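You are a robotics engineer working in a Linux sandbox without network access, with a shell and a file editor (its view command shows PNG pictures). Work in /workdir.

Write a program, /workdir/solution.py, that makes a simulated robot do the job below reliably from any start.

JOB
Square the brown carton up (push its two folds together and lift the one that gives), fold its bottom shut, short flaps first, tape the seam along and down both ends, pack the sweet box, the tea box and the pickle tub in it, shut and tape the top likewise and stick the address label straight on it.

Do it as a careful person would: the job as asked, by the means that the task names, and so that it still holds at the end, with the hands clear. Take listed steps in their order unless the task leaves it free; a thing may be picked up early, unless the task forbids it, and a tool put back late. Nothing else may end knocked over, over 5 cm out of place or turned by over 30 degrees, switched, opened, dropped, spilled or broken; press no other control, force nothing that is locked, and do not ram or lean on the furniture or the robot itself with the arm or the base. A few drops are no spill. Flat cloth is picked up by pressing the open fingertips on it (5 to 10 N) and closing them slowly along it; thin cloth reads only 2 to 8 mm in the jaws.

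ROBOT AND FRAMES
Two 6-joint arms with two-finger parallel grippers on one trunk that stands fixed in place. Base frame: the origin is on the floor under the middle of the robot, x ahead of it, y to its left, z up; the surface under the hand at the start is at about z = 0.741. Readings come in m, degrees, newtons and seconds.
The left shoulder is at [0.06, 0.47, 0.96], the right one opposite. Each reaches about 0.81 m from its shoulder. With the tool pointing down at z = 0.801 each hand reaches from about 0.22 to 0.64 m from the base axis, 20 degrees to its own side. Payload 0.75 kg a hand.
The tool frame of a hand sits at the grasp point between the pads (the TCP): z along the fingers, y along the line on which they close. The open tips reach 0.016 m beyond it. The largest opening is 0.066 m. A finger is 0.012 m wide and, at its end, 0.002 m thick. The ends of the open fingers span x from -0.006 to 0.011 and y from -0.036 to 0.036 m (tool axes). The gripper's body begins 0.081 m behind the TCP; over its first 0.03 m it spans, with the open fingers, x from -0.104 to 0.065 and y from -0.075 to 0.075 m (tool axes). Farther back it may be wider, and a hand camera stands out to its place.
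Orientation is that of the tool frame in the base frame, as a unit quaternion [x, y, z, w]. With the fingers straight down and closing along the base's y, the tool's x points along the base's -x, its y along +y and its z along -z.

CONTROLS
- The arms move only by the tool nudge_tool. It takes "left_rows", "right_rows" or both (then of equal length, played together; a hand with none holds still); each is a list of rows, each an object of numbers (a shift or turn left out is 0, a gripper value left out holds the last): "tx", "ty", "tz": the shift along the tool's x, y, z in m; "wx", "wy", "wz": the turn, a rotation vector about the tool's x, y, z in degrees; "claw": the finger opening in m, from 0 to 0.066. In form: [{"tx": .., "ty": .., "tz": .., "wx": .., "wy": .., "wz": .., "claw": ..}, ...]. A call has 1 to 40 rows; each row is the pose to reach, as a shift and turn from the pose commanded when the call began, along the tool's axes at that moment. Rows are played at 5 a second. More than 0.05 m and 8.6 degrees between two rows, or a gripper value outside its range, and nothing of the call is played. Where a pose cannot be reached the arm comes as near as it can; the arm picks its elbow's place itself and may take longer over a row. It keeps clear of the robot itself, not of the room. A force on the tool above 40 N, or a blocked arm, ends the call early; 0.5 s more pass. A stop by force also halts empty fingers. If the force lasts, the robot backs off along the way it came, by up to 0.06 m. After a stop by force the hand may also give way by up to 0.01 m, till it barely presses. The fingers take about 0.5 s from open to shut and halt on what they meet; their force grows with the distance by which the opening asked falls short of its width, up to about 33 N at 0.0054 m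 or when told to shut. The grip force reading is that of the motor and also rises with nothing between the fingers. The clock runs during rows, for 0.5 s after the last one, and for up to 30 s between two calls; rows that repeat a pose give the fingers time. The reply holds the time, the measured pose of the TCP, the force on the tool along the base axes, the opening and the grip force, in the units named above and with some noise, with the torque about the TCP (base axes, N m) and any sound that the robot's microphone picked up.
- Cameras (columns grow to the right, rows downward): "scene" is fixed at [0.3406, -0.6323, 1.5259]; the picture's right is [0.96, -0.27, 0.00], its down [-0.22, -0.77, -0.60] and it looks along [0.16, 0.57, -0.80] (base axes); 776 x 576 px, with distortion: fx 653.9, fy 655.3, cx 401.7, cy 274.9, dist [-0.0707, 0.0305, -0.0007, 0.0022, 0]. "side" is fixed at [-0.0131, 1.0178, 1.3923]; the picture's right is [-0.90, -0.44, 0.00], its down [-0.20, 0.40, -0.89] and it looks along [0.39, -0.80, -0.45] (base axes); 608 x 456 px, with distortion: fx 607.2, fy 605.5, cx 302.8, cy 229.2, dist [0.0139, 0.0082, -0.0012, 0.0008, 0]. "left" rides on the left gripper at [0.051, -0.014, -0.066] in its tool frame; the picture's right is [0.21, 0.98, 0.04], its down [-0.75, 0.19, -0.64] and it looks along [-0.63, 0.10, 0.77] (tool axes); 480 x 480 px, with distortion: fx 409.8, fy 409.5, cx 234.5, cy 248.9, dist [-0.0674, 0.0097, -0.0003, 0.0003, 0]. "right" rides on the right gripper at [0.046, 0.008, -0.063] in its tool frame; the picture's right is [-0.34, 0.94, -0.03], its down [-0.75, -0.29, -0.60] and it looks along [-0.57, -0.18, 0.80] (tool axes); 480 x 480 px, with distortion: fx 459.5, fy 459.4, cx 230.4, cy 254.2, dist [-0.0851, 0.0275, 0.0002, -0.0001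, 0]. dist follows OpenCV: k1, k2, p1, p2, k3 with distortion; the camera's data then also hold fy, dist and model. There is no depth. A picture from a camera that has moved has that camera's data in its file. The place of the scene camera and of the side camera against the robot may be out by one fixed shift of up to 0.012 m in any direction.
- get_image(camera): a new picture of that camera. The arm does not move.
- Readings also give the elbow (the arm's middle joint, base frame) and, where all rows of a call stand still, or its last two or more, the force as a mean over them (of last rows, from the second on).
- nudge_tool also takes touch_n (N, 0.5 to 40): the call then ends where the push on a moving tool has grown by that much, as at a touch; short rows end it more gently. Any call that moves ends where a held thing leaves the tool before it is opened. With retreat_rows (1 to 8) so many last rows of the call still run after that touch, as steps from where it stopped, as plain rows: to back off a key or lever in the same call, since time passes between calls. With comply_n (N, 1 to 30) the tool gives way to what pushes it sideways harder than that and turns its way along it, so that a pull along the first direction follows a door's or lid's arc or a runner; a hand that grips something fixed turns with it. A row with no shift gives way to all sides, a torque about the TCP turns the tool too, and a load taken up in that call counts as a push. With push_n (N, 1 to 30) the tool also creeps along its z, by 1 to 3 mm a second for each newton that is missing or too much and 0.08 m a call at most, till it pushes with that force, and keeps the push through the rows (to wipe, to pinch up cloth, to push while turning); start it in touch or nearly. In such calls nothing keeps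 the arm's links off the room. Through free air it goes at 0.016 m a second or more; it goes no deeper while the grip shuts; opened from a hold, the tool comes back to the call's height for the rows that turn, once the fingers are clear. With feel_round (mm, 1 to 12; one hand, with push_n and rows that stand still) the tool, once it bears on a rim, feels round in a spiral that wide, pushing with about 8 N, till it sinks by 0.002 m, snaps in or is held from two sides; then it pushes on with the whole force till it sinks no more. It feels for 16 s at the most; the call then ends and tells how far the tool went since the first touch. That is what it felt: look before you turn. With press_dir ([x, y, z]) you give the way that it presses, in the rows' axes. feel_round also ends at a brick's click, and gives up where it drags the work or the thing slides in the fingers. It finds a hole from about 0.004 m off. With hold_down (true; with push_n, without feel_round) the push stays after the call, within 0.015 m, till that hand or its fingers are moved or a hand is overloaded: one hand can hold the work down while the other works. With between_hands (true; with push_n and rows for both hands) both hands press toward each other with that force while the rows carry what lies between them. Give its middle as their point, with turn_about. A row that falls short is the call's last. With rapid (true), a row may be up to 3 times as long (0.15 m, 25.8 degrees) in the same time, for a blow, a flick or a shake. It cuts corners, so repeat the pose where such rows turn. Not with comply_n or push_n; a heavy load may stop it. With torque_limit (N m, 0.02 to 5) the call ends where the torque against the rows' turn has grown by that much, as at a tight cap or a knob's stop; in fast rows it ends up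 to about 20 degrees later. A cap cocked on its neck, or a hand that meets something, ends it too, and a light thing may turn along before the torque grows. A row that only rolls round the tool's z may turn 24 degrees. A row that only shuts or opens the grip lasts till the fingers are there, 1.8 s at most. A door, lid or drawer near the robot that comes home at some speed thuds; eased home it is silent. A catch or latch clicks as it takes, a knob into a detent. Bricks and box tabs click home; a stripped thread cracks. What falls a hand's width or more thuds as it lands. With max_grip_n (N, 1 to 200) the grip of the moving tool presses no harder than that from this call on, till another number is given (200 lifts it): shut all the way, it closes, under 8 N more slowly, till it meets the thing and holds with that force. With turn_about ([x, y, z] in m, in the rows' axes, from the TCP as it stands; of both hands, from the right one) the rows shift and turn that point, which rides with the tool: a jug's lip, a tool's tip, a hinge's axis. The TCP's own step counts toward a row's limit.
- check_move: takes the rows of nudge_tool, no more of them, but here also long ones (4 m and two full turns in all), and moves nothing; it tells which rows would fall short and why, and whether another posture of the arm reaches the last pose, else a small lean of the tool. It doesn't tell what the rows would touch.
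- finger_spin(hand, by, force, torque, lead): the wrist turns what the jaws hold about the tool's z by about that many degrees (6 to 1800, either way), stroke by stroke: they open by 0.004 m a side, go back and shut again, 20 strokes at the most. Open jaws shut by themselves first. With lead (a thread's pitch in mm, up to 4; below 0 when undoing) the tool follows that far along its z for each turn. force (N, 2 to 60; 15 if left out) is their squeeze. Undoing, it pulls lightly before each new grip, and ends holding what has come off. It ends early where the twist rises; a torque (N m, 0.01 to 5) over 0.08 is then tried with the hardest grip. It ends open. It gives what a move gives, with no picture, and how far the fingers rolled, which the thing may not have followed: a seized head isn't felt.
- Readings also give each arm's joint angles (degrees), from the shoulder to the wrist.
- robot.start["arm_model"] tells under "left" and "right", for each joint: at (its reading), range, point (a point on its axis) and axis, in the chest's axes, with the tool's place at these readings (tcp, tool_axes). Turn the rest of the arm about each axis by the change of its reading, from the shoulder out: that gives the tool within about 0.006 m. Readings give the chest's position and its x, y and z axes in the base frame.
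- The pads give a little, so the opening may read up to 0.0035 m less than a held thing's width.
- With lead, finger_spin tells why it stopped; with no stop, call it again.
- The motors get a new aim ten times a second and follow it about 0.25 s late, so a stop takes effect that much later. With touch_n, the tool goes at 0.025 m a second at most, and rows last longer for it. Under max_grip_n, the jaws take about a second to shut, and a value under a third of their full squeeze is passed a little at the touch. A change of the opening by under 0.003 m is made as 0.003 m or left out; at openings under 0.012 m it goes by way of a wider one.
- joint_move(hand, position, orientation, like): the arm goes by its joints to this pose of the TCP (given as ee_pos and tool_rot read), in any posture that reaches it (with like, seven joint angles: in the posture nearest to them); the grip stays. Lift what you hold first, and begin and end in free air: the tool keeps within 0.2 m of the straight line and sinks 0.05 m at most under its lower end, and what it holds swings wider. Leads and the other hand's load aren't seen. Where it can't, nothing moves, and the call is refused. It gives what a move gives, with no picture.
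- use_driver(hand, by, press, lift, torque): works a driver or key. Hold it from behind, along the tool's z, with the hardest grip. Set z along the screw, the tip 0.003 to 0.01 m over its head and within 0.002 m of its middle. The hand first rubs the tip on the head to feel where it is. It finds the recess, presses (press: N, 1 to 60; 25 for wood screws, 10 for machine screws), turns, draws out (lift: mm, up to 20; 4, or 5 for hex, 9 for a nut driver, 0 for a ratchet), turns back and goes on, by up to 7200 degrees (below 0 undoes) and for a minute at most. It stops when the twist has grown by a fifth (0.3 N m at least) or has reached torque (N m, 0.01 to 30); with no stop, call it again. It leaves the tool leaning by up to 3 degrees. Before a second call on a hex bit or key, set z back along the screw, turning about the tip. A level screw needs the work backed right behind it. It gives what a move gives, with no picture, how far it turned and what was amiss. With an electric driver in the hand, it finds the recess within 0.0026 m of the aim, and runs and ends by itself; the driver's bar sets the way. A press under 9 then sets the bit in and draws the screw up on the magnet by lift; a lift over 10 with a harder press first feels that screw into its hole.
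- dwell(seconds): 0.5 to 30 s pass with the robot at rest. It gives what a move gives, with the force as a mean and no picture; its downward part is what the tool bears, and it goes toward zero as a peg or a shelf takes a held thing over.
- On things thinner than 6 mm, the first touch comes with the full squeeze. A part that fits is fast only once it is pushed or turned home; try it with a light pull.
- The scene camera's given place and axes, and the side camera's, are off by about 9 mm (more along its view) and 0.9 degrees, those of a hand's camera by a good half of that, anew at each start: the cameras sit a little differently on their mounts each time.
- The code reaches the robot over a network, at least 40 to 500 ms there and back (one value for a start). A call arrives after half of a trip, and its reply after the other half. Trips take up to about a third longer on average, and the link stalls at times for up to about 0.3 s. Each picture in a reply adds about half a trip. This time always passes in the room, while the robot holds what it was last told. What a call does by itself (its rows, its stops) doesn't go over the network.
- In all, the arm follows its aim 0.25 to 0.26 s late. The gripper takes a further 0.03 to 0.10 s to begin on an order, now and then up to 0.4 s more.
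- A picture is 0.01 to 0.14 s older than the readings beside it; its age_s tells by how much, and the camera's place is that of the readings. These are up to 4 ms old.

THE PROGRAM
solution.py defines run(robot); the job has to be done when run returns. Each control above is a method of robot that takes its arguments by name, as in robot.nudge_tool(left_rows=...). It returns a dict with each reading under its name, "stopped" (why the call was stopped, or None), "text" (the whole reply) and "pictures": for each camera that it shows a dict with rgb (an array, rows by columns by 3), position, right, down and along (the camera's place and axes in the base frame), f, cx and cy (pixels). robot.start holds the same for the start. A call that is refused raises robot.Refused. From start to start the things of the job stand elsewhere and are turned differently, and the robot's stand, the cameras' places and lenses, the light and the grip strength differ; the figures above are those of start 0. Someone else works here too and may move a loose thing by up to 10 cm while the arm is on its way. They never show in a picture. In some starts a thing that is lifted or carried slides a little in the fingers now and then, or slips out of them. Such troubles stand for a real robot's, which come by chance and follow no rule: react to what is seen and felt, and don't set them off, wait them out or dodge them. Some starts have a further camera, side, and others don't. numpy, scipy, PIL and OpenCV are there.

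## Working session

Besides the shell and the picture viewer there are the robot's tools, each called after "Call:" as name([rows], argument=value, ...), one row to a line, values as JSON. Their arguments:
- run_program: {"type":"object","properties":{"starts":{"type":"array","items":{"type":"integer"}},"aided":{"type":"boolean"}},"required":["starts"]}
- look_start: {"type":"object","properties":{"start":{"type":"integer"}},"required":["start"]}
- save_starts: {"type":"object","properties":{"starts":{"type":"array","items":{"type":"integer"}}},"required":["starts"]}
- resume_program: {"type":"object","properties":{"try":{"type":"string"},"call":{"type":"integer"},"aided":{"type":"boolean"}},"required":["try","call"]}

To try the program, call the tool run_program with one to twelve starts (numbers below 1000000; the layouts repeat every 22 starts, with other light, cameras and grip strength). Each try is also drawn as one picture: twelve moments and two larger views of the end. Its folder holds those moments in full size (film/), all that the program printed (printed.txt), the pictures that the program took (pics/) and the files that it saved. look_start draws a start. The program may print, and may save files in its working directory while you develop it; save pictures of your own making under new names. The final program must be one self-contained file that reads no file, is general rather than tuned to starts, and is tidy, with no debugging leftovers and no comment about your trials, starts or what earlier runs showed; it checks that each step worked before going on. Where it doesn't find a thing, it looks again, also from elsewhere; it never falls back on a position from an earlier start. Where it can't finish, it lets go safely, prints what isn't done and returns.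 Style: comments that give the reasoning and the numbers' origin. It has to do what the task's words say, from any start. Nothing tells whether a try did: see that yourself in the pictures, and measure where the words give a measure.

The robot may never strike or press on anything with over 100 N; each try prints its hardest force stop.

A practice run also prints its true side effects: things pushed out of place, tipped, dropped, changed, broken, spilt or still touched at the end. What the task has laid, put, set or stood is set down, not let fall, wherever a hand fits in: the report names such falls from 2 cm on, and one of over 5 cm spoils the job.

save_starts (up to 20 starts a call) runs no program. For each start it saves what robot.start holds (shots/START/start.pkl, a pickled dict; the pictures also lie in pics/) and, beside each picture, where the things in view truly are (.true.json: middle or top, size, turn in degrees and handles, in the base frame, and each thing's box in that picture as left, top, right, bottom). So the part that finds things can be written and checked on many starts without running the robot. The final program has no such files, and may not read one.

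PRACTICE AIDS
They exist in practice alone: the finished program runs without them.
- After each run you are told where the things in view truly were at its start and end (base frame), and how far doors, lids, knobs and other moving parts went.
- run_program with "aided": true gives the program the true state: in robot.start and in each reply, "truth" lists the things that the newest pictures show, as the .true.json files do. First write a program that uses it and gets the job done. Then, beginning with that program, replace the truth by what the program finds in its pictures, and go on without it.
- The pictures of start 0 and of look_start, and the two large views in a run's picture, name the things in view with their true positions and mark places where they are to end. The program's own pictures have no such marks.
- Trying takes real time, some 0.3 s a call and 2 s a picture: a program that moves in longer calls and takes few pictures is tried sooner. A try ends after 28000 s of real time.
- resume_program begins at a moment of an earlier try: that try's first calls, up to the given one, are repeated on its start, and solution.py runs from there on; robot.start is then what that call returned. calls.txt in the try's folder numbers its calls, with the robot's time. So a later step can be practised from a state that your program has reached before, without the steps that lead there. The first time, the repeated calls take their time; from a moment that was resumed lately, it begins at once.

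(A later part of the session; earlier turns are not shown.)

```bash
cd /workdir && cat src/e_find.py src/dbg.py exp/base.py mk.sh; cat mock.py
```

```text
# ======================================================================== finding the things

TABLE = .741                    # the table's height as the task gives it, until it has been measured
FLAT = Carton(Pose(UP * BOARD))
FLAT_TOP = FLAT.boxes(without=[FRONT, RIGHT, *itertools.product((FRONT, RIGHT), (BOTTOM, TOP))])

# How far the robot's readings are expected to be out, in the order of Arm.errors, and the scene camera's.
ARM_DOUBT = np.concatenate([np.radians([.6, .6, .6, 3, 3, 3]), [.003] * 3, np.radians([.5] * 3), [.005] * 3, np.radians([.4] * 3)])
SCENE_DOUBT = np.concatenate([[.01] * 3, np.radians([1] * 3)])


def flat_top(x):
    """The upper layer of the flat carton; x is its place and turn, then its height and two tilts."""
    x = np.concatenate([x, [TABLE, 0, 0][len(x) - 3:]])
    pose = Pose((x[0], x[1], x[3]), rot(UP, x[2]) @ from_vec(np.radians([x[4], x[5], 0])))
    return [b.moved(pose) for b in FLAT_TOP]


def flat_in_view(view, guess, counts):
    """Where the flat carton seems to lie to a camera that is not calibrated, and its edges there; or None."""
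    spans = (.032, .032, 8)
    x = [*scan([view], flat_top, around(guess, spans, counts), spans), TABLE]
    x = search([view], flat_top, x, (.012, .012, 2, .024), 9)[0]
    x, share, edges = polish([view], flat_top, [*x, 0, 0], (.03, .03, 6, .03, 6, 6), reaches=(12, 8, 5, 3, 2))
    return (x[:3], edges[0]) if share > .45 else None


def calibrate(body, sightings, views):
    """Fit the errors of both arms and of the cameras, so that all views show the same flat carton.

    Gives the carton's place and the views that agree with it.
    """
    first = np.append(np.median([x for x, _ in sightings], axis=0), TABLE)
    doubt = np.concatenate([ARM_DOUBT, ARM_DOUBT, SCENE_DOUBT, [.1, .1, 20, .01]])
    edges = [e for _, e in sightings]

    def shape(z):
        body.left.errors, body.right.errors, body.scene_errors, change = np.split(z * doubt, [18, 36, 42])
        for view in views:
            view.place()
        return flat_top(first + change)

    def misses(z):
        plates = shape(z)
        return np.concatenate([e.misses(plates) for e in edges] + [1.5 * z])

    z = np.zeros(len(doubt))
    for scale, reach in ((20, 0), (3, 0), (1, 6), (1, 3), (.7, 2)):
        z = least_squares(misses, z, loss='soft_l1', f_scale=scale, max_nfev=6).x
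        if reach:
            plates = shape(z)
            edges = [Edges(view, plates, reach).match() for view in views]
    return first + (z * doubt)[42:], [e.view for e in edges if e.share(plates) > .45]


class Bench:
    """What is known of the table and of the things on it."""

    def __init__(self, body):
        self.body, self.sight, self.height = body, Sight(body), TABLE
        # The usual sizes; the true ones are measured.
        self.goods = [Packet('sweet box', 'pink', (.1, .055, .036)), Packet('tea box', 'green', (.081, .05, .04)),
                      Tub('pickle tub', 'yellow', (.056, .056, .043))]
        self.label = Label('address label', 'white', (.114, .076, .075))
        self.gun = Gun('tape gun', 'red', (.07, .06, .055))

    def enter(self, thing, pose):
        thing.pose = pose
        self.body.things[thing.name] = thing.boxes()

    def spot(self, thing, views, measure=False):
        """Find the thing in the views and note its place (and size); False if they do not show it well."""
        top = self.height + thing.size[2]
        others = [b for name, boxes in self.body.things.items() if name not in (thing.name, 'table', 'counter') for b in boxes]
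        taken = Solids([b for name in ('leaflet', 'counter', 'tape gun') if name != thing.name for b in self.body.things.get(name, [])] + TRUNK)
        patches = [(view, *patch) for view in views for patch in self.sight.patches(view, thing.colour, top)
                   if .15 < patch[2] / thing.area < 4.5 and taken.distance(np.array([[*patch[1], top]]))[0] > .005]

        def support(middle):
            return sum(max([min(area / thing.area, 1) for v, _, m, area in patches if v is view and norm(m - middle) < .04] + [0])
                       for view in views)

        def corners(x):
            return placed((x[0], x[1], self.height), x[2]) @ thing.corners(x[3:] if measure else thing.size)

        fits, tried = [], []
        for middle in sorted((patch[2] for patch in patches), key=support, reverse=True):
            if len(tried) == 4 or any(norm(middle - m) < .04 for m in tried):
                continue
            tried.append(middle)
            radius = np.linalg.norm(thing.corners(thing.size)[:, :2], axis=1).max() + .01
            sightings = [(view, np.concatenate(near)) for view in views
                         if (near := [pixels for v, pixels, m, _ in patches if v is view and norm(m - middle) < radius])]
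            for yaw in np.arange(-60, min(thing.period - 60, 90), 60):
                x, miss, seen = fit_outline(sightings, corners, [*middle, yaw, *(thing.size if measure else [])],
                                            [.1, .1, 200] + [.003] * 3 * measure, others)
                if miss < .0028 and seen > .6 + .6 * measure:
                    fits.append((seen * (.004 - miss), x, miss, seen))
        if not fits:
            return False
        x = max(fits, key=lambda fit: fit[0])[1]
        self.last = max(fits, key=lambda fit: fit[0])[2:]
        if measure:
            thing.size = x[[3, 3, 5]] if isinstance(thing, Tub) else x[3:]
        self.enter(thing, placed((x[0], x[1], self.height), wrap(x[2], thing.period)))
        return True

    def find_furniture(self, views, flat):
        """The table's near and left edges, and the leaflet that stands behind the carton."""
        def find(shape, guess, counts, looks):
            spans = (.03, .03, 5, 0)
            x = scan(views, shape, around([*guess, self.height], spans, (*counts, 1)), spans, looks)
            return polish(views, shape, x, spans, looks)[:2]

        x, share = find(table_top, (.26, .37, 0), (5, 7, 3), warm)
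        self.dbg = [x, share]
        self.table = placed((x[0], x[1], self.height), x[2])
        self.body.things['table'] = [Box(Pose(), (.1, 1.3), (-1.2, 1), (.6, self.height))]
        # Things lie on the counter to the left, too.
        self.body.things['counter'] = [Box(self.table, (0, .7), (-.01, .5), (0, .055))]
        x, share = find(leaflet_sheet, (flat[0] + .25, flat[1] - .09, 0), (5, 8, 5), pale)
        self.dbg += [x, share]
        foot = placed((x[0], x[1], self.height), x[2])
        self.body.things['leaflet'] = [Box(foot @ Pose(R=rot(EY, -62)), (0, .3), (-.212, .212), (-.16, .002))]


# ---- development only
import pickle, os, time, copy
LOG=open('log.txt','w')
def say(*a): print(*a,file=LOG); LOG.flush()
def I(v): return str(np.round(v).astype(int).tolist()).replace(' ','')
CAL0={'left':[-0.09,0.02,0.19,0.56,0.13,-2.86,-8.57,0.21,6.25,-0.09,0.04,0.03,2.84,0.75,2.34,-0.08,0.21,0.06],
'right':[0.28,-0.13,0.06,-2.52,-0.42,4.32,5.52,-3.94,-2.94,0.1,-0.03,0.05,-1.08,3.73,2.43,0.1,0.57,0.19]}
def cal0(h):
    z=np.array(CAL0[h]); return np.r_[np.radians(z[:6]),z[12:15]/1e3-[0,0,.001],np.radians(z[15:18]),z[6:9]/1e3,np.radians(z[9:12])]
class Spy:
    def __init__(s,robot,n=0,truth=None):
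        s.r=robot; s.start=robot.start; s.Refused=robot.Refused; s.n=n; s.log=[]; s.T=dict(truth or {}); s.now={}; s.body=None; s.eat(robot.start,'start',{})
    def eat(s,r,kind,kw):
        s.now={t['name']:t for t in r.get('truth') or []}; s.T.update(s.now)
        if kind=='get_image':
            os.makedirs('p',exist_ok=True)
            for c,p in r['pictures'].items():
                if 'mock' not in os.getcwd(): cv2.imwrite(f'p/{s.n:03d}_{c}.png',p['rgb'][...,::-1])
        elif kind!='start':
            extra=[l for l in r['text'].split('\n') if not l.startswith(('time:','left_','right_','chest')) and not any(k in l for k in('allow a turn','stops so far'))]
            if extra: say('TEXT',s.n,extra)
        s.log.append(dict(n=s.n,kind=kind,kw=kw,reply=r,errors=[a.errors.copy() for a in s.body.arms] if s.body else None))
    def __getattr__(s,name):
        if name.startswith('__'): raise AttributeError(name)
        def call(**kw):
            try: r=getattr(s.r,name)(**kw)
            except s.Refused as e:
                say('REFUSED',name,str(e)[:200]); raise
            s.n+=1; s.eat(r,name,kw); return r
        return call
    def carton(s,tag=''):
        c=s.T['brown carton']; g=lambda n:(lambda v:'?' if v is None else round(v))(s.now.get('brown carton '+n,{}).get('now'))
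        say(f"{tag} #{s.n} C{I(np.array(c['centre'])*1e3)} yaw {c.get('yaw')} tilt {c.get('tilt')} wall {s.wall()} botLRFB {[g(n+' bottom flap') for n in('left','right','front','back')]} top {[g(n+' top flap') for n in('left','right','front','back')]}".replace("'","").replace(', ',','))
    def wall(s):
        for n,f in(('left',1),('right',1),('back',-1)):
            if f'brown carton {n} wall' in s.now: return round(90+f*(s.now[f'brown carton {n} wall']['now']-90),1)
def show(tag,*arms):
    for a in arms: say(f"{tag} #{SPY.n} {a.hand[0]} e={I((a.pose.p-a.aim.p)*1e3)} er={I(np.degrees(to_vec(a.pose.R@a.aim.R.T)))} F={I(a.force)} w={a.width}")
def checkpoint(job,name):
    b=getattr(job,'body',job); r=b.robot; b.robot=None
    pickle.dump((SPY.n,SPY.T,job),open(f'ck_{name}.pkl','wb')); b.robot=r; say(f'== CK {name} #{SPY.n} t={b.reply["time"]}')
def begin(robot,make):
    global SPY
    import sys,types
    m=sys.modules.get(Pose.__module__) or sys.modules.setdefault(Pose.__module__,types.ModuleType(Pose.__module__))
    for k,v in list(globals().items()):
        if isinstance(v,type) and v.__module__==Pose.__module__: setattr(m,k,v)
    if robot.start.get('time')==0:
        SPY=Spy(robot); job=make(SPY)
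    else:
        n,T,job=unp('/workdir/resume.pkl'); SPY=Spy(robot,n,T); getattr(job,'body',job).robot=SPY
    SPY.body=getattr(job,'body',job)
    return job
def tbox(t,grow=0):
    h=np.array(t['size'])/2+grow; return [Box(placed(t['centre'],t['yaw']),*zip(-h,h))]
def world0(b):
    for a in b.arms: a.errors=cal0(a.hand); a.take_stock()
    b.things={n:tbox(SPY.T[n]) for n in('sweet box','tea box','pickle tub')}
    b.things['table']=[Box(Pose(),(.15,1.2),(-1,1),(.6,.741))]
    b.things['feeder']=[Box(placed((.62,.147,.741),-93),(-.06,.06),(-.075,.07),(0,.076))]
    b.things['leaflet']=[Box(placed((.83,-.214,.741),-93),(-.21,.21),(-.1,.1),(0,.265))]
    b.things['gun']=[x.moved(placed((.468,-.494,.770),21)) for x in GUN_BOXES]
GUN_BOXES=[Box(Pose(),(-.153,-.02),(-.027,-.007),(-.017,.017)),*[Box(placed((.036,.01,0),y),(-.053,.053),(-.021,.021),(-.029,.026)) for y in(0,45,90,135)],Box(Pose(),(.09,.153),(-.062,.02),(-.029,.029))]
def run(robot):
    global JOB
    t0=time.time(); JOB=job=begin(robot,MAKE)
    try: main(job)
    except Exception:
        import traceback; say(traceback.format_exc()[-900:])
    finally:
        pickle.dump(SPY.log,open('log.pkl','wb')); say('real',round(time.time()-t0))
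MAKE=Body
def true_carton(b,look=True):
    if look: b.robot.get_image(camera='scene')
    T={n[13:]:t for n,t in SPY.now.items() if n.startswith('brown carton')}; N=('front','right','back','left')
    c=Carton(Pose(),SPY.wall()); A=[];B=[]
    for k,n in enumerate(N):
        t=T.get(n+' wall' if k else '')
        if t: A.append(c.wall(k).p); B.append(t['centre'])
        for e,en in((-1,'bottom'),(1,'top')):
            t=T.get(f'{n} {en} flap'); c.flaps[k,e]=SPY.T.get(f'brown carton {n} {en} flap',{'now':0})['now']
            if t: A.append(c.flap_box(k,e).pose.p); B.append(t['centre'])
    A,B=np.array(A),np.array(B); R=Rotation.align_vectors(B-B.mean(0),A-A.mean(0))[0].as_matrix()
    c.pose=Pose(B.mean(0)-R@A.mean(0),R); err=abs(c.pose@A-B).max()
    if err>.002: say('model err',err)
    b.things['carton']=c.boxes(); b.c=c
    return c
class Unp(pickle.Unpickler):
    def find_class(s,m,n): return globals()[n] if m in('<run_path>','__main__','builtins') and n in globals() else super().find_class(m,n)
def unp(f): return Unp(open(f,'rb')).load()
_choose=Body.choose
def choose_why(self,arm,options,opening,solids,finger_solids=None,load=None,**k):
    try: return _choose(self,arm,options,opening,solids,finger_solids,load,**k)
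    except Failed:
        if not QUIET: why(arm,options,opening,solids,finger_solids,load)
        raise
QUIET=False
def why(arm,options,opening,solids,finger_solids=None,load=None):
    out=[]
    for j,o in enumerate(options):
        poses=between(o[1],.04,12.)
        for f in(0,1):
            path=arm.follow(poses,f)
            if path is None:
                n=next(n for n in range(len(poses)) if arm.follow(poses[max(n-1,0):n+1],f) is None); q=arm.solve(poses[n],f)
                out.append((-1+n/len(poses)*.5,f'opt{j} f{f} reach {n}/{len(poses)} p={I(poses[n].p*1e3)} q={None if q is None else I(np.degrees(q))}'))
            else:
                g=[arm.clearance(q,opening,solids,finger_solids,load) for q in path]; n=int(np.argmin(g)); d=solids.distance(poses[n]@BODY_POINTS)
                out.append((min(g),f'opt{j} f{f} gap {min(g):.3f} at {n}/{len(poses)} p={I(poses[n].p*1e3)} body {d.min():.3f} {I(BODY_POINTS[d.argmin()]*1e3)} at {I(poses[n]@BODY_POINTS[d.argmin()]*1e3)}'))
    for _,t in sorted(out)[::-1][:4]: say('WHY',arm.hand,t)
Body.choose=choose_why
def row(tag,*arms):
    c=SPY.T['brown carton']; g=lambda n:(lambda v:'?' if v is None else round(v))(SPY.now.get('brown carton '+n,{}).get('now'))
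    say(f"{tag} #{SPY.n} "+' '.join(f"{a.hand[0]} e{I((a.pose.p-a.aim.p)*1e3)} F{I(a.force)}" for a in arms)+f" C{I(np.array(c['centre'])*1e3)} y{c.get('yaw'):.0f} t{c.get('tilt')} w{SPY.wall()} {[g(n+f' {END} flap') for n in('left','right','front','back')]}".replace("'","").replace(', ',','))
END='bottom'
_note=Body.note
JOB=None
def note_ck(self,reply):
    ok=_note(self,reply)
    if JOB is not None and 'mock' not in os.getcwd():
        os.makedirs('ck',exist_ok=True); r=self.robot; self.robot=None; pickle.dump((SPY.n,SPY.T,JOB),open(f'ck/{SPY.n}.pkl','wb')); self.robot=r
    return ok
Body.note=note_ck
def standing(mid,yaw,corner,Z,end=BOTTOM,h=.1255):
    a=heading(yaw); c=Carton(Pose(R=np.column_stack([a,end*UP,np.cross(a,end*UP)])),corner)
    c.pose=c.pose.shifted(np.r_[mid[:2],Z+h]-c.middle); return c
def lid_of(c):
    x=unit(level(c.wall(FRONT).R[:,0]))
    if x@heading(-45)<0: x=-x
    return placed(c.middle+UP*CREASE[FRONT],azimuth(x))
def on_flap(lid,side,f,rho,along=0.):
    """side: level unit vector (lid axes) from the middle to the flap's wall"""
    short=abs(side[0])>.5
    h=side*((LENGTH if short else WIDTH)+BOARD)/2-UP*BOARD*short+(EY if short else EX)*along
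    return lid@(h+rho*(cosd(f)*UP-sind(f)*side)+BOARD/2*(cosd(f)*side+sind(f)*UP)), -lid.R@(cosd(f)*side+sind(f)*UP)

FS=np.arange(0,91,10.)
def flap_force(lid,side,f,rho,creased=False):
    torque=(.3+.1*f/90)*(1 if abs(side[0])>.5 else 1.42)*(np.clip((f-38)/52,0,1) if creased else min(1,f/10))
    return torque/rho*on_flap(lid,side,f,0)[1]

ROLLER=np.array([.140,-.049,0]); GRIP=Pose([-.036,-.017,0],pointing(EX,46,0))
def gun_at(lid,x,z,e):
    s=-lid.R[:,0]; gx=-(s*cosd(e)+UP*sind(e)); R=axes_zx(-np.cross(s,UP),gx)
    return Pose(lid@[x,0,z]-R@ROLLER,R)
def true_gun(t,nominal):
    h=np.array([-.0937,-.018,0]); d=np.array(t['handles'][0])-t['centre']
    R=Rotation.align_vectors([unit(d),nominal.R[:,2]],[unit(h),UP],weights=[100,1])[0].as_matrix()
    return Pose(t['centre'],R)
def gun_state(b,lid):
    t=SPY.now.get('red tape gun'); N=b.right.pose@GRIP.inv()
    if not t or not t.get('handles'): return f"roller? {I(lid.inv()@(N@ROLLER)*1e3)}"
    G=true_gun(t,N); D=N.inv()@G; gx=lid.R.T@G.R[:,0]
    return f"slip {I(D.p*1e3)}{I(np.degrees(to_vec(D.R)))} roller {I(lid.inv()@(G@ROLLER)*1e3)} e{np.degrees(np.arctan2(-gx[2],gx[0])):.0f}"
def look_at(b,arm,target,dirs,dist=.25,name=None):
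    """point the hand camera at target"""
    cam=Pose([.05,0,-.065],axes_zx(np.array([-.6,0,.8]),EY))
    opts=[]
    for k,(az,dip) in enumerate(dirs):
        z=heading(az)*cosd(dip)-UP*sind(dip)
        for r in range(0,360,30):
            C=Pose(target-z*dist,axes_zx(z,heading(az-90))@rot(UP,r)); opts.append((k*.002+abs(wrap(r))*2e-5,[C@cam.inv()]))
    q,w=b.choose(arm,opts,arm.width,b.solids(arm),least=.015); b.go(arm,q[0]); b.wait(.5); b.robot.get_image(camera=arm.hand)
cat src/[a-z]_*.py src/dbg.py exp/$1.py > solution.py
if [ -n "$2" ]; then if [ -f runs/$2*/ck/$3.pkl ]; then cp runs/$2*/ck/$3.pkl resume.pkl; else cp runs/$2*/ck_$3.pkl resume.pkl && grep "CK $3 " runs/$2*/log.txt; fi; fi
python3 -m py_compile solution.py
"""kinematic dry run of solution.py: python3 mock.py [start]  (uses resume.pkl if arg is r)"""
import sys,os,pickle,json,glob,numpy as np
src=open('/workdir/solution.py').read(); os.makedirs('/tmp/mock',exist_ok=True); os.chdir('/tmp/mock'); exec(compile(src,'solution.py','exec'))
arg=sys.argv[1] if len(sys.argv)>1 else '0'
PIC=pickle.load(open('/workdir/shots/0/start.pkl','rb'))['pictures']
class Mock:
    class Refused(Exception): pass
    def __init__(s):
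        if arg=='r':
            n,T,job=unp('/workdir/resume.pkl'); s.start=dict(getattr(job,'body',job).reply); s.T=list(T.values())
        else:
            s.start=pickle.load(open(f'/workdir/shots/{arg}/start.pkl','rb')); T={}
            for f in glob.glob(f'/workdir/shots/{arg}/pics/*.true.json'):
                for t in json.load(open(f))['things']: T[t['name']]=t
            s.T=s.start['truth']=list(T.values())
        s.q={h:np.radians(np.delete(s.start[h+'_joint angles'],2)) for h in SIDE}; s.w={h:s.start[h+'_width'] for h in SIDE}; s.t=1
    def reply(s):
        r=dict(time=round(s.t,1),stopped=None,text='time:',truth=s.T,pictures={})
        for h in SIDE:
            q=s.q[h]+SAG*gravity_torques(h,s.q[h])
            r.update({h+'_joint angles':np.insert(np.degrees(q),2,0),h+'_ee_pos':chain(h,q)[0].p,h+'_ft_force':[0,0,0],h+'_wrist_torque':[0,0,0],h+'_grip_force':0,h+'_width':s.w[h]})
        return r
    def nudge_tool(s,**k):
        for h in SIDE:
            o=last=chain(h,s.q[h])[0]
            for r in k.get(h+'_rows',[]):
                v=np.array([r[x] for x in ROW_KEYS]); p=o@Pose(v[:3],from_vec(np.radians(v[3:]))); s.w[h]=r.get('claw',s.w[h])
                assert norm(p.p-last.p)<.05 and p.angle_to(last)<8.6,('row too long',norm(p.p-last.p),p.angle_to(last)); last=p
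                q=inverse(h,p,s.q[h][4]<0); s.q[h]=s.q[h] if q is None else q
        s.t+=.8+.2*len(k.get('left_rows') or k['right_rows']); return s.reply()
    def joint_move(s,hand,position,orientation,like):
        s.q[hand]=inverse(hand,Pose(position,Rotation.from_quat(orientation).as_matrix()),like[5]<0); s.t+=2.5; return s.reply()
    def dwell(s,seconds): s.t+=seconds; return s.reply()
    def get_image(s,camera): return dict(pictures={camera:PIC.get(camera)},truth=s.T,stopped=None,text='')
run(Mock()); print(''.join([l for l in open('log.txt') if ' e=[' not in l and 'botLRFB' not in l][-14:]))
```

```bash
cd /workdir && for e in e9 e10 e12 e17 e18 e20; do echo "#### $e"; cat exp/$e.py; done
```

```text
#### e9
def main(b):
    world0(b); L,R=b.arms; Z=.741
    c=true_carton(b,False); a,u=c.pose.R[:,0],c.pose.R[:,1]
    p=with_tip(c.pose@[.07,0,.009],pointing(-a,90,0)); q,_=b.choose(R,[(0,[p.shifted(UP*.04),p])],OPEN,b.solids(),b.solids(without=('table','carton')))
    b.go(R,q[0]); p=p.shifted(-UP*.006); b.move(R,p); show('press',R); SPY.carton(); b.move(R,p.shifted(-a*.03).turned(UP,-4,p.p),step=.01); show('drag',R); SPY.carton(); b.move(R,R.aim.shifted(UP*.04))
    c=true_carton(b,False); c.pose=c.pose.shifted(-a*.03*("mock" in os.getcwd())); a,u=unit(level(c.pose.R[:,0])),unit(level(c.pose.R[:,1]))
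    corner=lambda roll:np.array([.010 if roll==0 else -.001,0,.0155])
    opts=[]
    for dip in(68,62,74):
        for roll in(0,180):
            p=with_tip(c.edge(0)-a*.004+UP*.001,pointing(a,dip,roll),corner(roll)); opts.append((abs(dip-68)*.0005,[p.shifted(UP*.04),p]))
    ql,pl=b.choose(L,opts,OPEN,b.solids(),b.solids(without=('table','carton')))
    opts=[]
    def arc(r,el,dip,roll): return with_tip(c.edge(0)-a*.004+a*r*cosd(el)+UP*(.004+r*sind(el)),pointing(-a,dip,roll),corner(roll))
    for dip,roll in((55,180),(60,180),(62,0),(68,0),(73,0)):
            p=arc(.372,0,dip,roll); opts.append((abs(dip-64)*.0005,[p.shifted(UP*.04),p,arc(.35,0,dip,roll),arc(.345,8,dip,roll),arc(.345,15,dip,roll)],dip,roll))
    qr,pr,dip,roll=b.choose(R,opts,OPEN,b.solids(),b.solids(without=('table','carton'))); say(dip,roll)
    b.go(R,qr[0]); b.go(L,ql[0]); show('go',L,R)
    b.move_both({L:[pl[1].shifted(UP*.008)],R:[pr[1].shifted(UP*.004)]}); b.settle(L,R); show('set',L,R)
    b.move_both({L:[pl[1].shifted(-UP*.006)],R:[pr[1]]}); show('down',L,R)
    def rel(): 
        c=SPY.T['brown carton']; return I((R.pose@corner(roll)-c['centre'])@np.column_stack([a,u,UP])*1e3)
    b.move(R,pr[1].shifted(-a*.012),step=.006); show('touch '+rel(),R); SPY.carton()
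    for dz in(0,.01,.02,.03,.04,.02):
        b.move(R,R.aim.shifted(UP*dz),step=.005,rest=4,push_n=16,press_dir=(unit(L.pose.p-R.pose.p)@R.order.R).tolist()); show(f'{dz} '+rel(),L,R); SPY.carton()
        if SPY.wall()<3 and (R.pose.p-R.aim.p)@a<-.03: break
    b.move(R,R.aim.shifted(a*.05),step=.01); b.move(R,R.aim.shifted(a*.02+UP*.05),rest=3); R.take_stock(); SPY.carton('released')
    b.move(L,L.aim.shifted(UP*.06-a*.01)); c=true_carton(b); b.park(L)
    checkpoint(b,'popped')
#### e10
TW=-35
def standing(mid,yaw,corner,Z,end=BOTTOM,h=.1255):
    a=heading(yaw); c=Carton(Pose(R=np.column_stack([a,end*UP,np.cross(a,end*UP)])),corner)
    c.pose=c.pose.shifted(np.r_[mid[:2],Z+h]-c.middle); return c
def main(b):
    L,R=b.arms; Z=.741; c=b.c; a,u=unit(level(c.pose.R[:,0])),unit(level(c.pose.R[:,1]))
    diag=lambda th:np.degrees(np.arctan2(WIDTH*sind(th),LENGTH+WIDTH*cosd(th)))
    S=lambda th:standing([.47,-.15+.05*min(1,(th-33)/60)],-80-diag(th),th,Z)
    opts=[]
    for roll in(90,-90):
        g=Pose(c.flap(BACK,BOTTOM)@[0,.063,-.003],pointing(u,35,roll)@rot(EY,TW*np.sign(roll)))
        f=S(33).flap(BACK,BOTTOM); e=Pose(f@[0,.063,0],pointing(-f.R[:,2],90,roll)@rot(EY,TW*np.sign(roll))); say(e.R[:,2].round(2))
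        way=[g.shifted(-u*.045),g]+[Pose(g.p+level(e.p-g.p)*t+UP*(e.p[2]+.02-g.p[2])*sind(90*t),g.toward(e,t).R) for t in(.2,.4,.6,.8,1)]+[e]
        G=f.inv()@e
        opts.append((0,way+[S(t).flap(BACK,BOTTOM)@G for t in(60,90,130,165)],way,G))
    q,_,way,G=b.choose(R,opts,.04,b.solids(without=['carton'])); say(I(np.degrees(q[0])),I(np.degrees(q[-1])))
    b.grip(R,.04); b.go(R,q[0]); b.move(R,way[1]); b.grip(R,0); show('grip',R); SPY.carton()
    b.move(R,way[2:-1],rest=4); SPY.carton('hang'); b.robot.get_image(camera='side'); b.move(R,way[-1].shifted(-UP*.002),step=.008); show('down',R); c=true_carton(b); SPY.carton()
    b.G=G; checkpoint(b,'stand')
    def pl(th,back=0,roll=0):
        c=S(th); d=unit(c.edge(2)-c.edge(0)); return with_tip(c.edge(0)+d*(min(.06,.033/np.tan(np.radians(th/2)))-.005-back),pointing(d,12,roll))
    q,_=b.choose(L,[(0,[pl(33,.08),pl(90),pl(160)])],OPEN,b.solids(without=['carton']),least=-.01)
    b.go(L,q[0]); cur=33
    for top in(90,110,130,150,165):
        ths=np.linspace(cur,top,8); ok=b.move_both({L:[pl(t) for t in ths],R:[S(t).flap(BACK,BOTTOM)@G for t in ths]},step=.015); show(f'{top} th={SPY.wall()}',L)
        if top==150: b.robot.get_image(camera='scene')
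        if not ok or SPY.wall()<top-20: break
        cur=top*.5; ths=np.linspace(top,cur,8); b.move_both({L:[pl(t,.02) for t in ths],R:[S(t).flap(BACK,BOTTOM)@G for t in ths]},step=.015); SPY.carton('rel')
        checkpoint(b,f'b{top}')
    b.robot.get_image(camera='scene')
#### e12
TW=-35
def standing(mid,yaw,corner,Z,end=BOTTOM,h=.1255):
    a=heading(yaw); c=Carton(Pose(R=np.column_stack([a,end*UP,np.cross(a,end*UP)])),corner)
    c.pose=c.pose.shifted(np.r_[mid[:2],Z+h]-c.middle); return c
def main(b):
    L,R=b.arms; Z=.741; c=b.c; a,u=unit(level(c.pose.R[:,0])),unit(level(c.pose.R[:,1]))
    diag=lambda th:np.degrees(np.arctan2(WIDTH*sind(th),LENGTH+WIDTH*cosd(th)))
    S=lambda th:standing([.47,-.15+.05*min(1,(th-33)/60)],-80-diag(th),th,Z+.006)
    G=b.G; L.holding=R.holding=False
    def pl(th,back=0,c=None):
        c=c or S(th); d=unit(level(c.edge(2)-c.edge(0))); return with_tip(c.wall(LEFT)@[.05,0,-.004-back],pointing(rot(UP,-15)@d,12,0))
    b.move(L,L.aim.back(.06)); b.grip(L,0); c=true_carton(b); p=pl(0,.015,c); b.move(L,[p.back(.04),p]); cur=50
    for top in(115,130,150,168):
        ths=np.linspace(cur,top,8); ok=b.move_both({L:[pl(t) for t in ths],R:[S(t).flap(BACK,BOTTOM)@G for t in ths]},step=.015); show(f'{top} th={SPY.wall()}',L)
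        if not ok or SPY.wall()<top-20: break
        cur=top*.5; ths=np.linspace(top,cur,8); b.move_both({L:[pl(t,.02) for t in ths],R:[S(t).flap(BACK,BOTTOM)@G for t in ths]},step=.015); SPY.carton('rel')
        checkpoint(b,f'b{top}')
    b.robot.get_image(camera='scene')
#### e17
def standing(mid,yaw,corner,Z,end=BOTTOM,h=.1255):
    a=heading(yaw); c=Carton(Pose(R=np.column_stack([a,end*UP,np.cross(a,end*UP)])),corner)
    c.pose=c.pose.shifted(np.r_[mid[:2],Z+h]-c.middle); return c
def lid_of(c):
    x=unit(level(c.wall(FRONT).R[:,0]))
    if x@heading(-45)<0: x=-x
    return placed(c.middle+UP*CREASE[FRONT],azimuth(x))
def on_flap(lid,side,f,rho,along=0.):
    """side: level unit vector (lid axes) from the middle to the flap's wall"""
    short=abs(side[0])>.5
    h=side*((LENGTH if short else WIDTH)+BOARD)/2-UP*BOARD*short+(EY if short else EX)*along
    return lid@(h+rho*(cosd(f)*UP-sind(f)*side)+BOARD/2*(cosd(f)*side+sind(f)*UP)), -lid.R@(cosd(f)*side+sind(f)*UP)
def shorts(b):
    L,R=b.arms; c=true_carton(b); lid=lid_of(c); x,y=lid.R[:,0],lid.R[:,1]
    fs=np.arange(0,91,10.)
    Rr=pointing(y,76,0); tipr=TIP+EY*OPEN/2*np.sign(Rr[:,1]@x)
    pr=[with_tip(on_flap(lid,EX,f,np.interp(f,[0,80,90],[.06,.068,.07]),-.016)[0],Rr,tipr) for f in fs]
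    Rl=pointing(x,32,0)
    pl=[with_tip(on_flap(lid,-EX,f,np.interp(f,[0,90],[.058,.052]),-.016)[0],Rl) for f in fs]
    qr,wr=b.choose(R,[(0,[pr[0].shifted(x*.025+UP*.05),pr[0].shifted(x*.025)]+pr)],OPEN,b.solids(without=['carton']))
    ql,wl=b.choose(L,[(0,[pl[0].shifted(-x*.06),pl[0].shifted(-x*.035)]+pl)],OPEN,b.solids(without=['carton']))
    b.grip(R,OPEN); b.grip(L,OPEN); b.go(R,qr[0]); b.go(L,ql[0]); b.move_both({L:[wl[1]],R:[wr[1]]}); b.settle(L,R); show('set',L,R)
    F=lambda f:min(1,f/40)*3.5
    pr=[R.pressing(p,F(f)*on_flap(lid,EX,f,0)[1],tipr) for p,f in zip(pr,fs)]
    pl=[L.pressing(p,F(f)*on_flap(lid,-EX,f,0)[1]) for p,f in zip(pl,fs)]
    for i,j in((0,1),(1,2),(2,3),(3,5),(5,7),(7,9)):
        b.move_both({L:pl[i:j],R:pr[i:j]},step=.008); show(f'{fs[j-1]}',L,R); SPY.carton()
        if abs(SPY.wall()-90)>20: raise Failed('sheared')
    b.move(L,L.pressing(wl[-1],-UP*10),step=.008); show('L flat',L); SPY.carton()
    mid=with_tip(lid@[0,-.016,-.002],Rr)
    b.move(R,[mid.shifted(UP*.003),R.pressing(mid,-UP*14)],step=.005); show('R flat',R); SPY.carton()
    b.robot.get_image(camera='right'); b.robot.get_image(camera='scene')
    b.move(L,[wl[-1].shifted(UP*.02-x*.01),wl[-1].shifted(UP*.03-x*.09)]); SPY.carton('L off'); show('',R)
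def longs(b):
    L,R=b.arms; c=true_carton(b); lid=lid_of(c); x,y=lid.R[:,0],lid.R[:,1]
    fs=np.arange(0,91,10.)
    pl=[with_tip(on_flap(lid,EY,f,np.interp(f,[0,90],[.052,.044]),-.08)[0],pointing(rot(UP,-25*cosd(f))@x,38,0)) for f in fs]
    b.move(L,[pl[0].shifted(y*.02-x*.06),pl[0].shifted(y*.02)],claw=0); b.settle(L)
    F=lambda f:min(1,f/40)*6.5
    ps=[L.pressing(p,F(f)*on_flap(lid,EY,f,0)[1]) for p,f in zip(pl,fs)]
    for i,j in((0,4),(4,7),(7,10)):
        b.move(L,ps[i:j],step=.008); show(f'{fs[j-1]}',L); SPY.carton()
    b.move(L,L.pressing(pl[-1],-UP*14)); b.robot.get_image(camera='scene')
    b.move(R,R.pose.back(.11)); SPY.carton('R off')
    c=true_carton(b); lid2=lid_of(c)
    pr=[with_tip(on_flap(lid2,-EY,f,.06,-.01)[0],pointing(y,62,0)) for f in fs]
    b.move(R,[pr[0].shifted(-y*.025+UP*.05),pr[0].shifted(-y*.02)],claw=0); b.settle(R)
    ps=[R.pressing(p,F(f)*.8*on_flap(lid2,-EY,f,0)[1]) for p,f in zip(pr,fs)]
    for i,j in((0,4),(4,7),(7,10)):
        b.move(R,ps[i:j],step=.008); show(f'{fs[j-1]}',R); SPY.carton()
    b.move(R,R.pressing(pr[-1],-UP*12)); b.robot.get_image(camera='scene')
def main(b):
    L,R=b.arms; b.park(L); c=true_carton(b)
    sq=Carton(Pose(),90.); sq.pose=c.wall(BACK)@sq.wall(BACK).inv(); lid=placed(sq.middle+UP*CREASE[FRONT],azimuth(sq.pose.R[:,0])); x=lid.R[:,0]
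    fs=np.arange(0,91,10.); opts=[]
    for dip,roll in((32,0),(32,180)):
        pl=[with_tip(on_flap(lid,-EX,f,np.interp(f,[0,90],[.058,.052]),.027)[0],pointing(x,dip,roll)) for f in fs]
        opts.append((0,[pl[0].shifted(-x*.06),pl[0].shifted(-x*.04)]+pl))
    q,w=b.choose(L,opts,OPEN,b.solids(L,without=['carton'])); b.grip(L,OPEN); b.go(L,q[0]); b.move(L,w[1]); b.settle(L)
    pl=[L.pressing(p,min(1,f/40)*3*on_flap(lid,-EX,f,0)[1]) for p,f in zip(w[2:],fs)]
    for i,j in((0,1),(1,2),(2,3),(3,5),(5,7),(7,10)):
        b.move(L,pl[i:j],step=.008); show(f'{fs[j-1]}',L); SPY.carton()
        if abs(SPY.wall()-90)>20: raise Failed('sheared')
    b.move(L,[w[-1].shifted(UP*.07-x*.07)]); SPY.carton('off'); b.park(L)
    b.grip(R,.03); b.move(R,R.aim.shifted(UP*.036).turned(b.c.pose.R[:,0],15,R.aim.p+UP*.02)); b.park(R); c=true_carton(b); SPY.carton()
    goal=standing([.42,-.08],-27,c.corner,.741); M=goal.pose@c.pose.inv(); opts=[]
    f=c.flap(FRONT,BOTTOM)
    for roll in(90,-90):
        g=Pose(f@[0,.063,0],pointing(f.R[:,2],90,roll)); e=M@g
        opts.append((0,[g.back(.04),g,g.back(.012),e.back(.012),e,e.back(.04)]))
    q,w=b.choose(R,opts,.03,b.solids(without=['carton']))
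    b.go(R,q[0]); b.move(R,w[1]); b.grip(R,0); b.move(R,w[2:5]); b.grip(R,.03); b.move(R,w[5]); SPY.carton()
    if 'mock' in os.getcwd():
        globals()['true_carton']=lambda b:(b.things.update(carton=goal.boxes()),goal)[1]
    checkpoint(b,'placed')
    shorts(b); checkpoint(b,'shorts'); longs(b); checkpoint(b,'longs')
#### e18
def standing(mid,yaw,corner,Z,end=BOTTOM,h=.1255):
    a=heading(yaw); c=Carton(Pose(R=np.column_stack([a,end*UP,np.cross(a,end*UP)])),corner)
    c.pose=c.pose.shifted(np.r_[mid[:2],Z+h]-c.middle); return c
def lid_of(c):
    x=unit(level(c.wall(FRONT).R[:,0]))
    if x@heading(-45)<0: x=-x
    return placed(c.middle+UP*CREASE[FRONT],azimuth(x))
def on_flap(lid,side,f,rho,along=0.):
    """side: level unit vector (lid axes) from the middle to the flap's wall"""
    short=abs(side[0])>.5
    h=side*((LENGTH if short else WIDTH)+BOARD)/2-UP*BOARD*short+(EY if short else EX)*along
    return lid@(h+rho*(cosd(f)*UP-sind(f)*side)+BOARD/2*(cosd(f)*side+sind(f)*UP)), -lid.R@(cosd(f)*side+sind(f)*UP)

FS=np.arange(0,91,10.)
def flap_force(lid,side,f,rho,creased=False):
    torque=(.3+.1*f/90)*(1 if abs(side[0])>.5 else 1.42)*(np.clip((f-38)/52,0,1) if creased else min(1,f/10))
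    return torque/rho*on_flap(lid,side,f,0)[1]
def shorts(b):
    L,R=b.arms; c=true_carton(b); lid=lid_of(c); x,y=lid.R[:,0],lid.R[:,1]
    longs=[c.flap_box(k,BOTTOM) for k in(FRONT,BACK)]
    Rr=pointing(y,76,0); tipr=TIP+EY*OPEN/2*np.sign(Rr[:,1]@x)
    pr=[with_tip(on_flap(lid,EX,f,np.interp(f,[0,80,90],[.062,.068,.07]),-.016)[0],Rr,tipr) for f in FS]
    pl=[with_tip(on_flap(lid,-EX,f,.052,-.008)[0],pointing(x,35,180),np.array([.008,0,.0155])) for f in FS]
    qr,wr=b.choose(R,[(0,[pr[0].shifted(x*.02+UP*.05),pr[0].shifted(x*.02)]+pr)],OPEN,b.solids(without=['carton'],extra=longs),least=-.01)
    ql,wl=b.choose(L,[(0,[pl[0].shifted(-x*.03)]+pl)],.03,b.solids(without=['carton'],extra=longs),least=-.01)
    b.grip(R,OPEN); b.grip(L,.03); b.go(R,qr[0]); b.go(L,ql[0]); b.move_both({L:[wl[2]],R:[wr[1]]}); b.settle(L,R); row('set',L,R)
    ps=[L.pressing(p,flap_force(lid,-EX,f,.052,True)) for p,f in zip(pl,FS)]
    for i,j in((2,6),(6,8),(8,9),(9,10)):
        b.move(L,ps[i:j],step=.008); row(FS[j-1],L)
    ps=[R.pressing(p,flap_force(lid,EX,f,.065),tipr) for p,f in zip(pr,FS)]
    hold=[L.pressing(pl[-1],-UP*14-level(flap_force(lid,EX,f,.065))) for f in FS]
    for i,j in((0,1),(1,2),(2,3),(3,5),(5,7),(7,9)):
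        b.move_both({L:hold[i:j],R:ps[i:j]},step=.008); row(FS[j-1],L,R)
    mid=with_tip(lid@[0,-.016,-.002],Rr)
    b.move(R,[R.pressing(mid.shifted(UP*.003),-UP*5),R.pressing(mid,-UP*20)],step=.005); row('R flat',R)
    b.robot.get_image(camera='right'); b.robot.get_image(camera='scene')
    b.move(L,[wl[-1].shifted(UP*.015),wl[-1].shifted(UP*.03-x*.09)]); row('L off',R)
def longs(b):
    L,R=b.arms; c=true_carton(b); lid=lid_of(c); x,y=lid.R[:,0],lid.R[:,1]
    if min(c.flaps[LEFT,BOTTOM],c.flaps[RIGHT,BOTTOM])<75 and 'mock' not in os.getcwd(): raise Failed('short')
    pl=[with_tip(on_flap(lid,EY,f,.062,-.08)[0],pointing(rot(UP,-25*cosd(f))@x,40,180)) for f in FS]
    b.move(L,[pl[0].shifted(y*.02-x*.06),pl[0].shifted(y*.02)],claw=0); b.settle(L)
    ps=[L.pressing(p,flap_force(lid,EY,f,.062)) for p,f in zip(pl,FS)]
    hold=[R.pressing(R.pose,-UP*20-level(flap_force(lid,EY,f,.062))) for f in FS]
    for i,j in((0,2),(2,4),(4,7),(7,10)):
        b.move_both({R:hold[i:j],L:ps[i:j]},step=.008); row(FS[j-1],L,R)
    b.move(L,L.pressing(pl[-1],-UP*16)); row('L hold',L); b.robot.get_image(camera='scene')
    b.move(R,R.pose.back(.11)); row('R off',L)
    c=true_carton(b); lid2=lid_of(c)
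    pr=[with_tip(on_flap(lid2,-EY,f,.062,-.02)[0],pointing(y,62,0)) for f in FS]
    b.move(R,[pr[0].shifted(-y*.025+UP*.05),pr[0].shifted(-y*.02)],claw=0); b.settle(R)
    ps=[R.pressing(p,flap_force(lid2,-EY,f,.062)) for p,f in zip(pr,FS)]
    hold=[L.pressing(L.pose,-UP*16-level(flap_force(lid,-EY,f,.062))) for f in FS]
    for i,j in((0,2),(2,4),(4,7),(7,10)):
        b.move_both({L:hold[i:j],R:ps[i:j]},step=.008); row(FS[j-1],L,R)
    b.move(R,R.pressing(pr[-1],-UP*14)); row('R hold',L,R); b.robot.get_image(camera='scene')
def main(b):
    if 'mock' in os.getcwd():
        goal=standing([.42,-.08],-27,90,.741); globals()['true_carton']=lambda b:(b.things.update(carton=goal.boxes()),goal)[1]
    shorts(b); checkpoint(b,'shorts'); longs(b); checkpoint(b,'longs')
#### e20
def standing(mid,yaw,corner,Z,end=BOTTOM,h=.1255):
    a=heading(yaw); c=Carton(Pose(R=np.column_stack([a,end*UP,np.cross(a,end*UP)])),corner)
    c.pose=c.pose.shifted(np.r_[mid[:2],Z+h]-c.middle); return c
def lid_of(c):
    x=unit(level(c.wall(FRONT).R[:,0]))
    if x@heading(-45)<0: x=-x
    return placed(c.middle+UP*CREASE[FRONT],azimuth(x))
def on_flap(lid,side,f,rho,along=0.):
    """side: level unit vector (lid axes) from the middle to the flap's wall"""
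    short=abs(side[0])>.5
    h=side*((LENGTH if short else WIDTH)+BOARD)/2-UP*BOARD*short+(EY if short else EX)*along
    return lid@(h+rho*(cosd(f)*UP-sind(f)*side)+BOARD/2*(cosd(f)*side+sind(f)*UP)), -lid.R@(cosd(f)*side+sind(f)*UP)

FS=np.arange(0,91,10.)
def flap_force(lid,side,f,rho,creased=False):
    torque=(.3+.1*f/90)*(1 if abs(side[0])>.5 else 1.42)*(np.clip((f-38)/52,0,1) if creased else min(1,f/10))
    return torque/rho*on_flap(lid,side,f,0)[1]
def shorts(b):
    L,R=b.arms; c=true_carton(b); lid=lid_of(c); x,y=lid.R[:,0],lid.R[:,1]
    longs=[c.flap_box(k,BOTTOM) for k in(FRONT,BACK)]
    Rr=pointing(y,76,0); tipr=TIP+EY*OPEN/2*np.sign(Rr[:,1]@x)
    pr=[with_tip(on_flap(lid,EX,f,np.interp(f,[0,80,90],[.062,.068,.07]),-.016)[0],Rr,tipr) for f in FS]
    pl=[with_tip(on_flap(lid,-EX,f,.052,-.008)[0],pointing(x,35,180),np.array([.008,0,.0155])) for f in FS]
    qr,wr=b.choose(R,[(0,[pr[0].shifted(x*.02+UP*.05),pr[0].shifted(x*.02)]+pr)],OPEN,b.solids(without=['carton'],extra=longs),least=-.01)
    ql,wl=b.choose(L,[(0,[pl[0].shifted(-x*.03)]+pl)],.03,b.solids(without=['carton'],extra=longs),least=-.01)
    b.grip(R,OPEN); b.grip(L,.03); b.go(R,qr[0]); b.go(L,ql[0]); b.move_both({L:[wl[2]],R:[wr[1]]}); b.settle(L,R); row('set',L,R)
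    ps=[L.pressing(p,flap_force(lid,-EX,f,.052,True)) for p,f in zip(pl,FS)]
    for i,j in((2,6),(6,8),(8,9),(9,10)):
        b.move(L,ps[i:j],step=.008); row(FS[j-1],L)
    ps=[R.pressing(p,flap_force(lid,EX,f,.065),tipr) for p,f in zip(pr,FS)]
    hold=[L.pressing(pl[-1],-UP*14-level(flap_force(lid,EX,f,.065))) for f in FS]
    for i,j in((0,1),(1,2),(2,3),(3,5),(5,7),(7,9)):
        b.move_both({L:hold[i:j],R:ps[i:j]},step=.008); row(FS[j-1],L,R)
    mid=with_tip(lid@[0,-.016,-.002],Rr)
    b.move(R,[R.pressing(mid.shifted(UP*.003),-UP*5),R.pressing(mid,-UP*20)],step=.005); row('R flat',R)
    b.robot.get_image(camera='right'); b.robot.get_image(camera='scene')
    b.move(L,[wl[-1].shifted(UP*.015),wl[-1].shifted(UP*.03-x*.09)]); row('L off',R)


def corner(roll): return np.array([.010 if roll else -.001,0,.0155])
def longs(b):
    L,R=b.arms; c=true_carton(b); lid=lid_of(c); x,y=lid.R[:,0],lid.R[:,1]
    opts=[]
    for roll in(180,0):
      for dip in(58,):
        pl=[with_tip(on_flap(lid,EY,f,np.interp(f,[40,90],[.06,.052]),-.075)[0],pointing(rot(UP,-20*cosd(f))@x,dip-12*cosd(f),roll),corner(roll)) for f in FS]
        opts.append((.01*(roll==0),[pl[0].shifted(y*.025)]+pl,roll))
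    b.grip(L,0); q,w,roll=b.choose(L,opts,0,b.solids(L,without=['carton'])); say(roll,I(np.degrees(q[0])),I(np.degrees(q[-1]))); b.go(L,q[0]); pl=w[1:]; tip=corner(roll)
    ps=[L.pressing(p,flap_force(lid,EY,f,.06)) for p,f in zip(pl,FS)]
    hold=[R.pressing(R.pose,-UP*14-.7*level(flap_force(lid,EY,f,.062))) for f in FS]
    b.move_both({R:hold,L:ps},step=.008); row('far',L,R)
    b.move(L,L.pressing(pl[-1],-UP*14)); row('L hold',L)
    b.move(R,R.pose.back(.13)); b.grip(R,0)
    c=true_carton(b); lid2=lid_of(c); opts=[]
    for xx in(-.04,-.02,0):
      for dip in(62,55,48):
        for roll in(0,180):
            pr=[with_tip(on_flap(lid2,-EY,f,.06,xx)[0],pointing(y,dip-10*cosd(f),roll)) for f in FS]
            opts.append((xx*.2-dip*.0001,[pr[0].shifted(-y*.025)]+pr,(xx,dip,roll)))
    q,w,o=b.choose(R,opts,0,b.solids(R,without=['carton'])); say(o); b.go(R,q[0]); pr=w[1:]
    ps=[R.pressing(p,flap_force(lid2,-EY,f,.06)) for p,f in zip(pr,FS)]
    hold=[L.pressing(pl[-1],-UP*14-.8*level(flap_force(lid,-EY,f,.062))) for f in FS]
    for i,j in((0,2),(2,4),(4,10)):
        b.move_both({L:hold[i:j],R:ps[i:j]},step=.008); row(FS[j-1],L,R)
    b.move(R,R.pressing(pr[-1],-UP*14)); row('R hold',L,R)
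    at=pl[-1]@tip; R0=pl[-1].R; s=np.sign(R0[:,1]@y); W=.048
    ws=np.r_[0,0,np.linspace(.012,W,6),W,W,W,W]; ts=[5,10,10,10,10,10,10,10,10,5,0,0]
    rows=[L.pressing(with_tip(at,rot(x,-t)@R0,tip+EY*s*w/2),-UP*(14 if k<9 else 22),tip+EY*s*w/2*(k<9)) for k,(w,t) in enumerate(zip(ws,ts))]
    b.play({L:rows},{L:ws}); row('spread',L,R)
    b.move(R,R.pose.back(.08)); row('R off',L)
def main(b):
    L,R=b.arms
    if 'mock' in os.getcwd():
        goal=standing([.42,-.08],-27,90,.741); globals()['true_carton']=lambda b:(b.things.update(carton=goal.boxes()),goal)[1]
    longs(b); true_carton(b); checkpoint(b,'longs')
```

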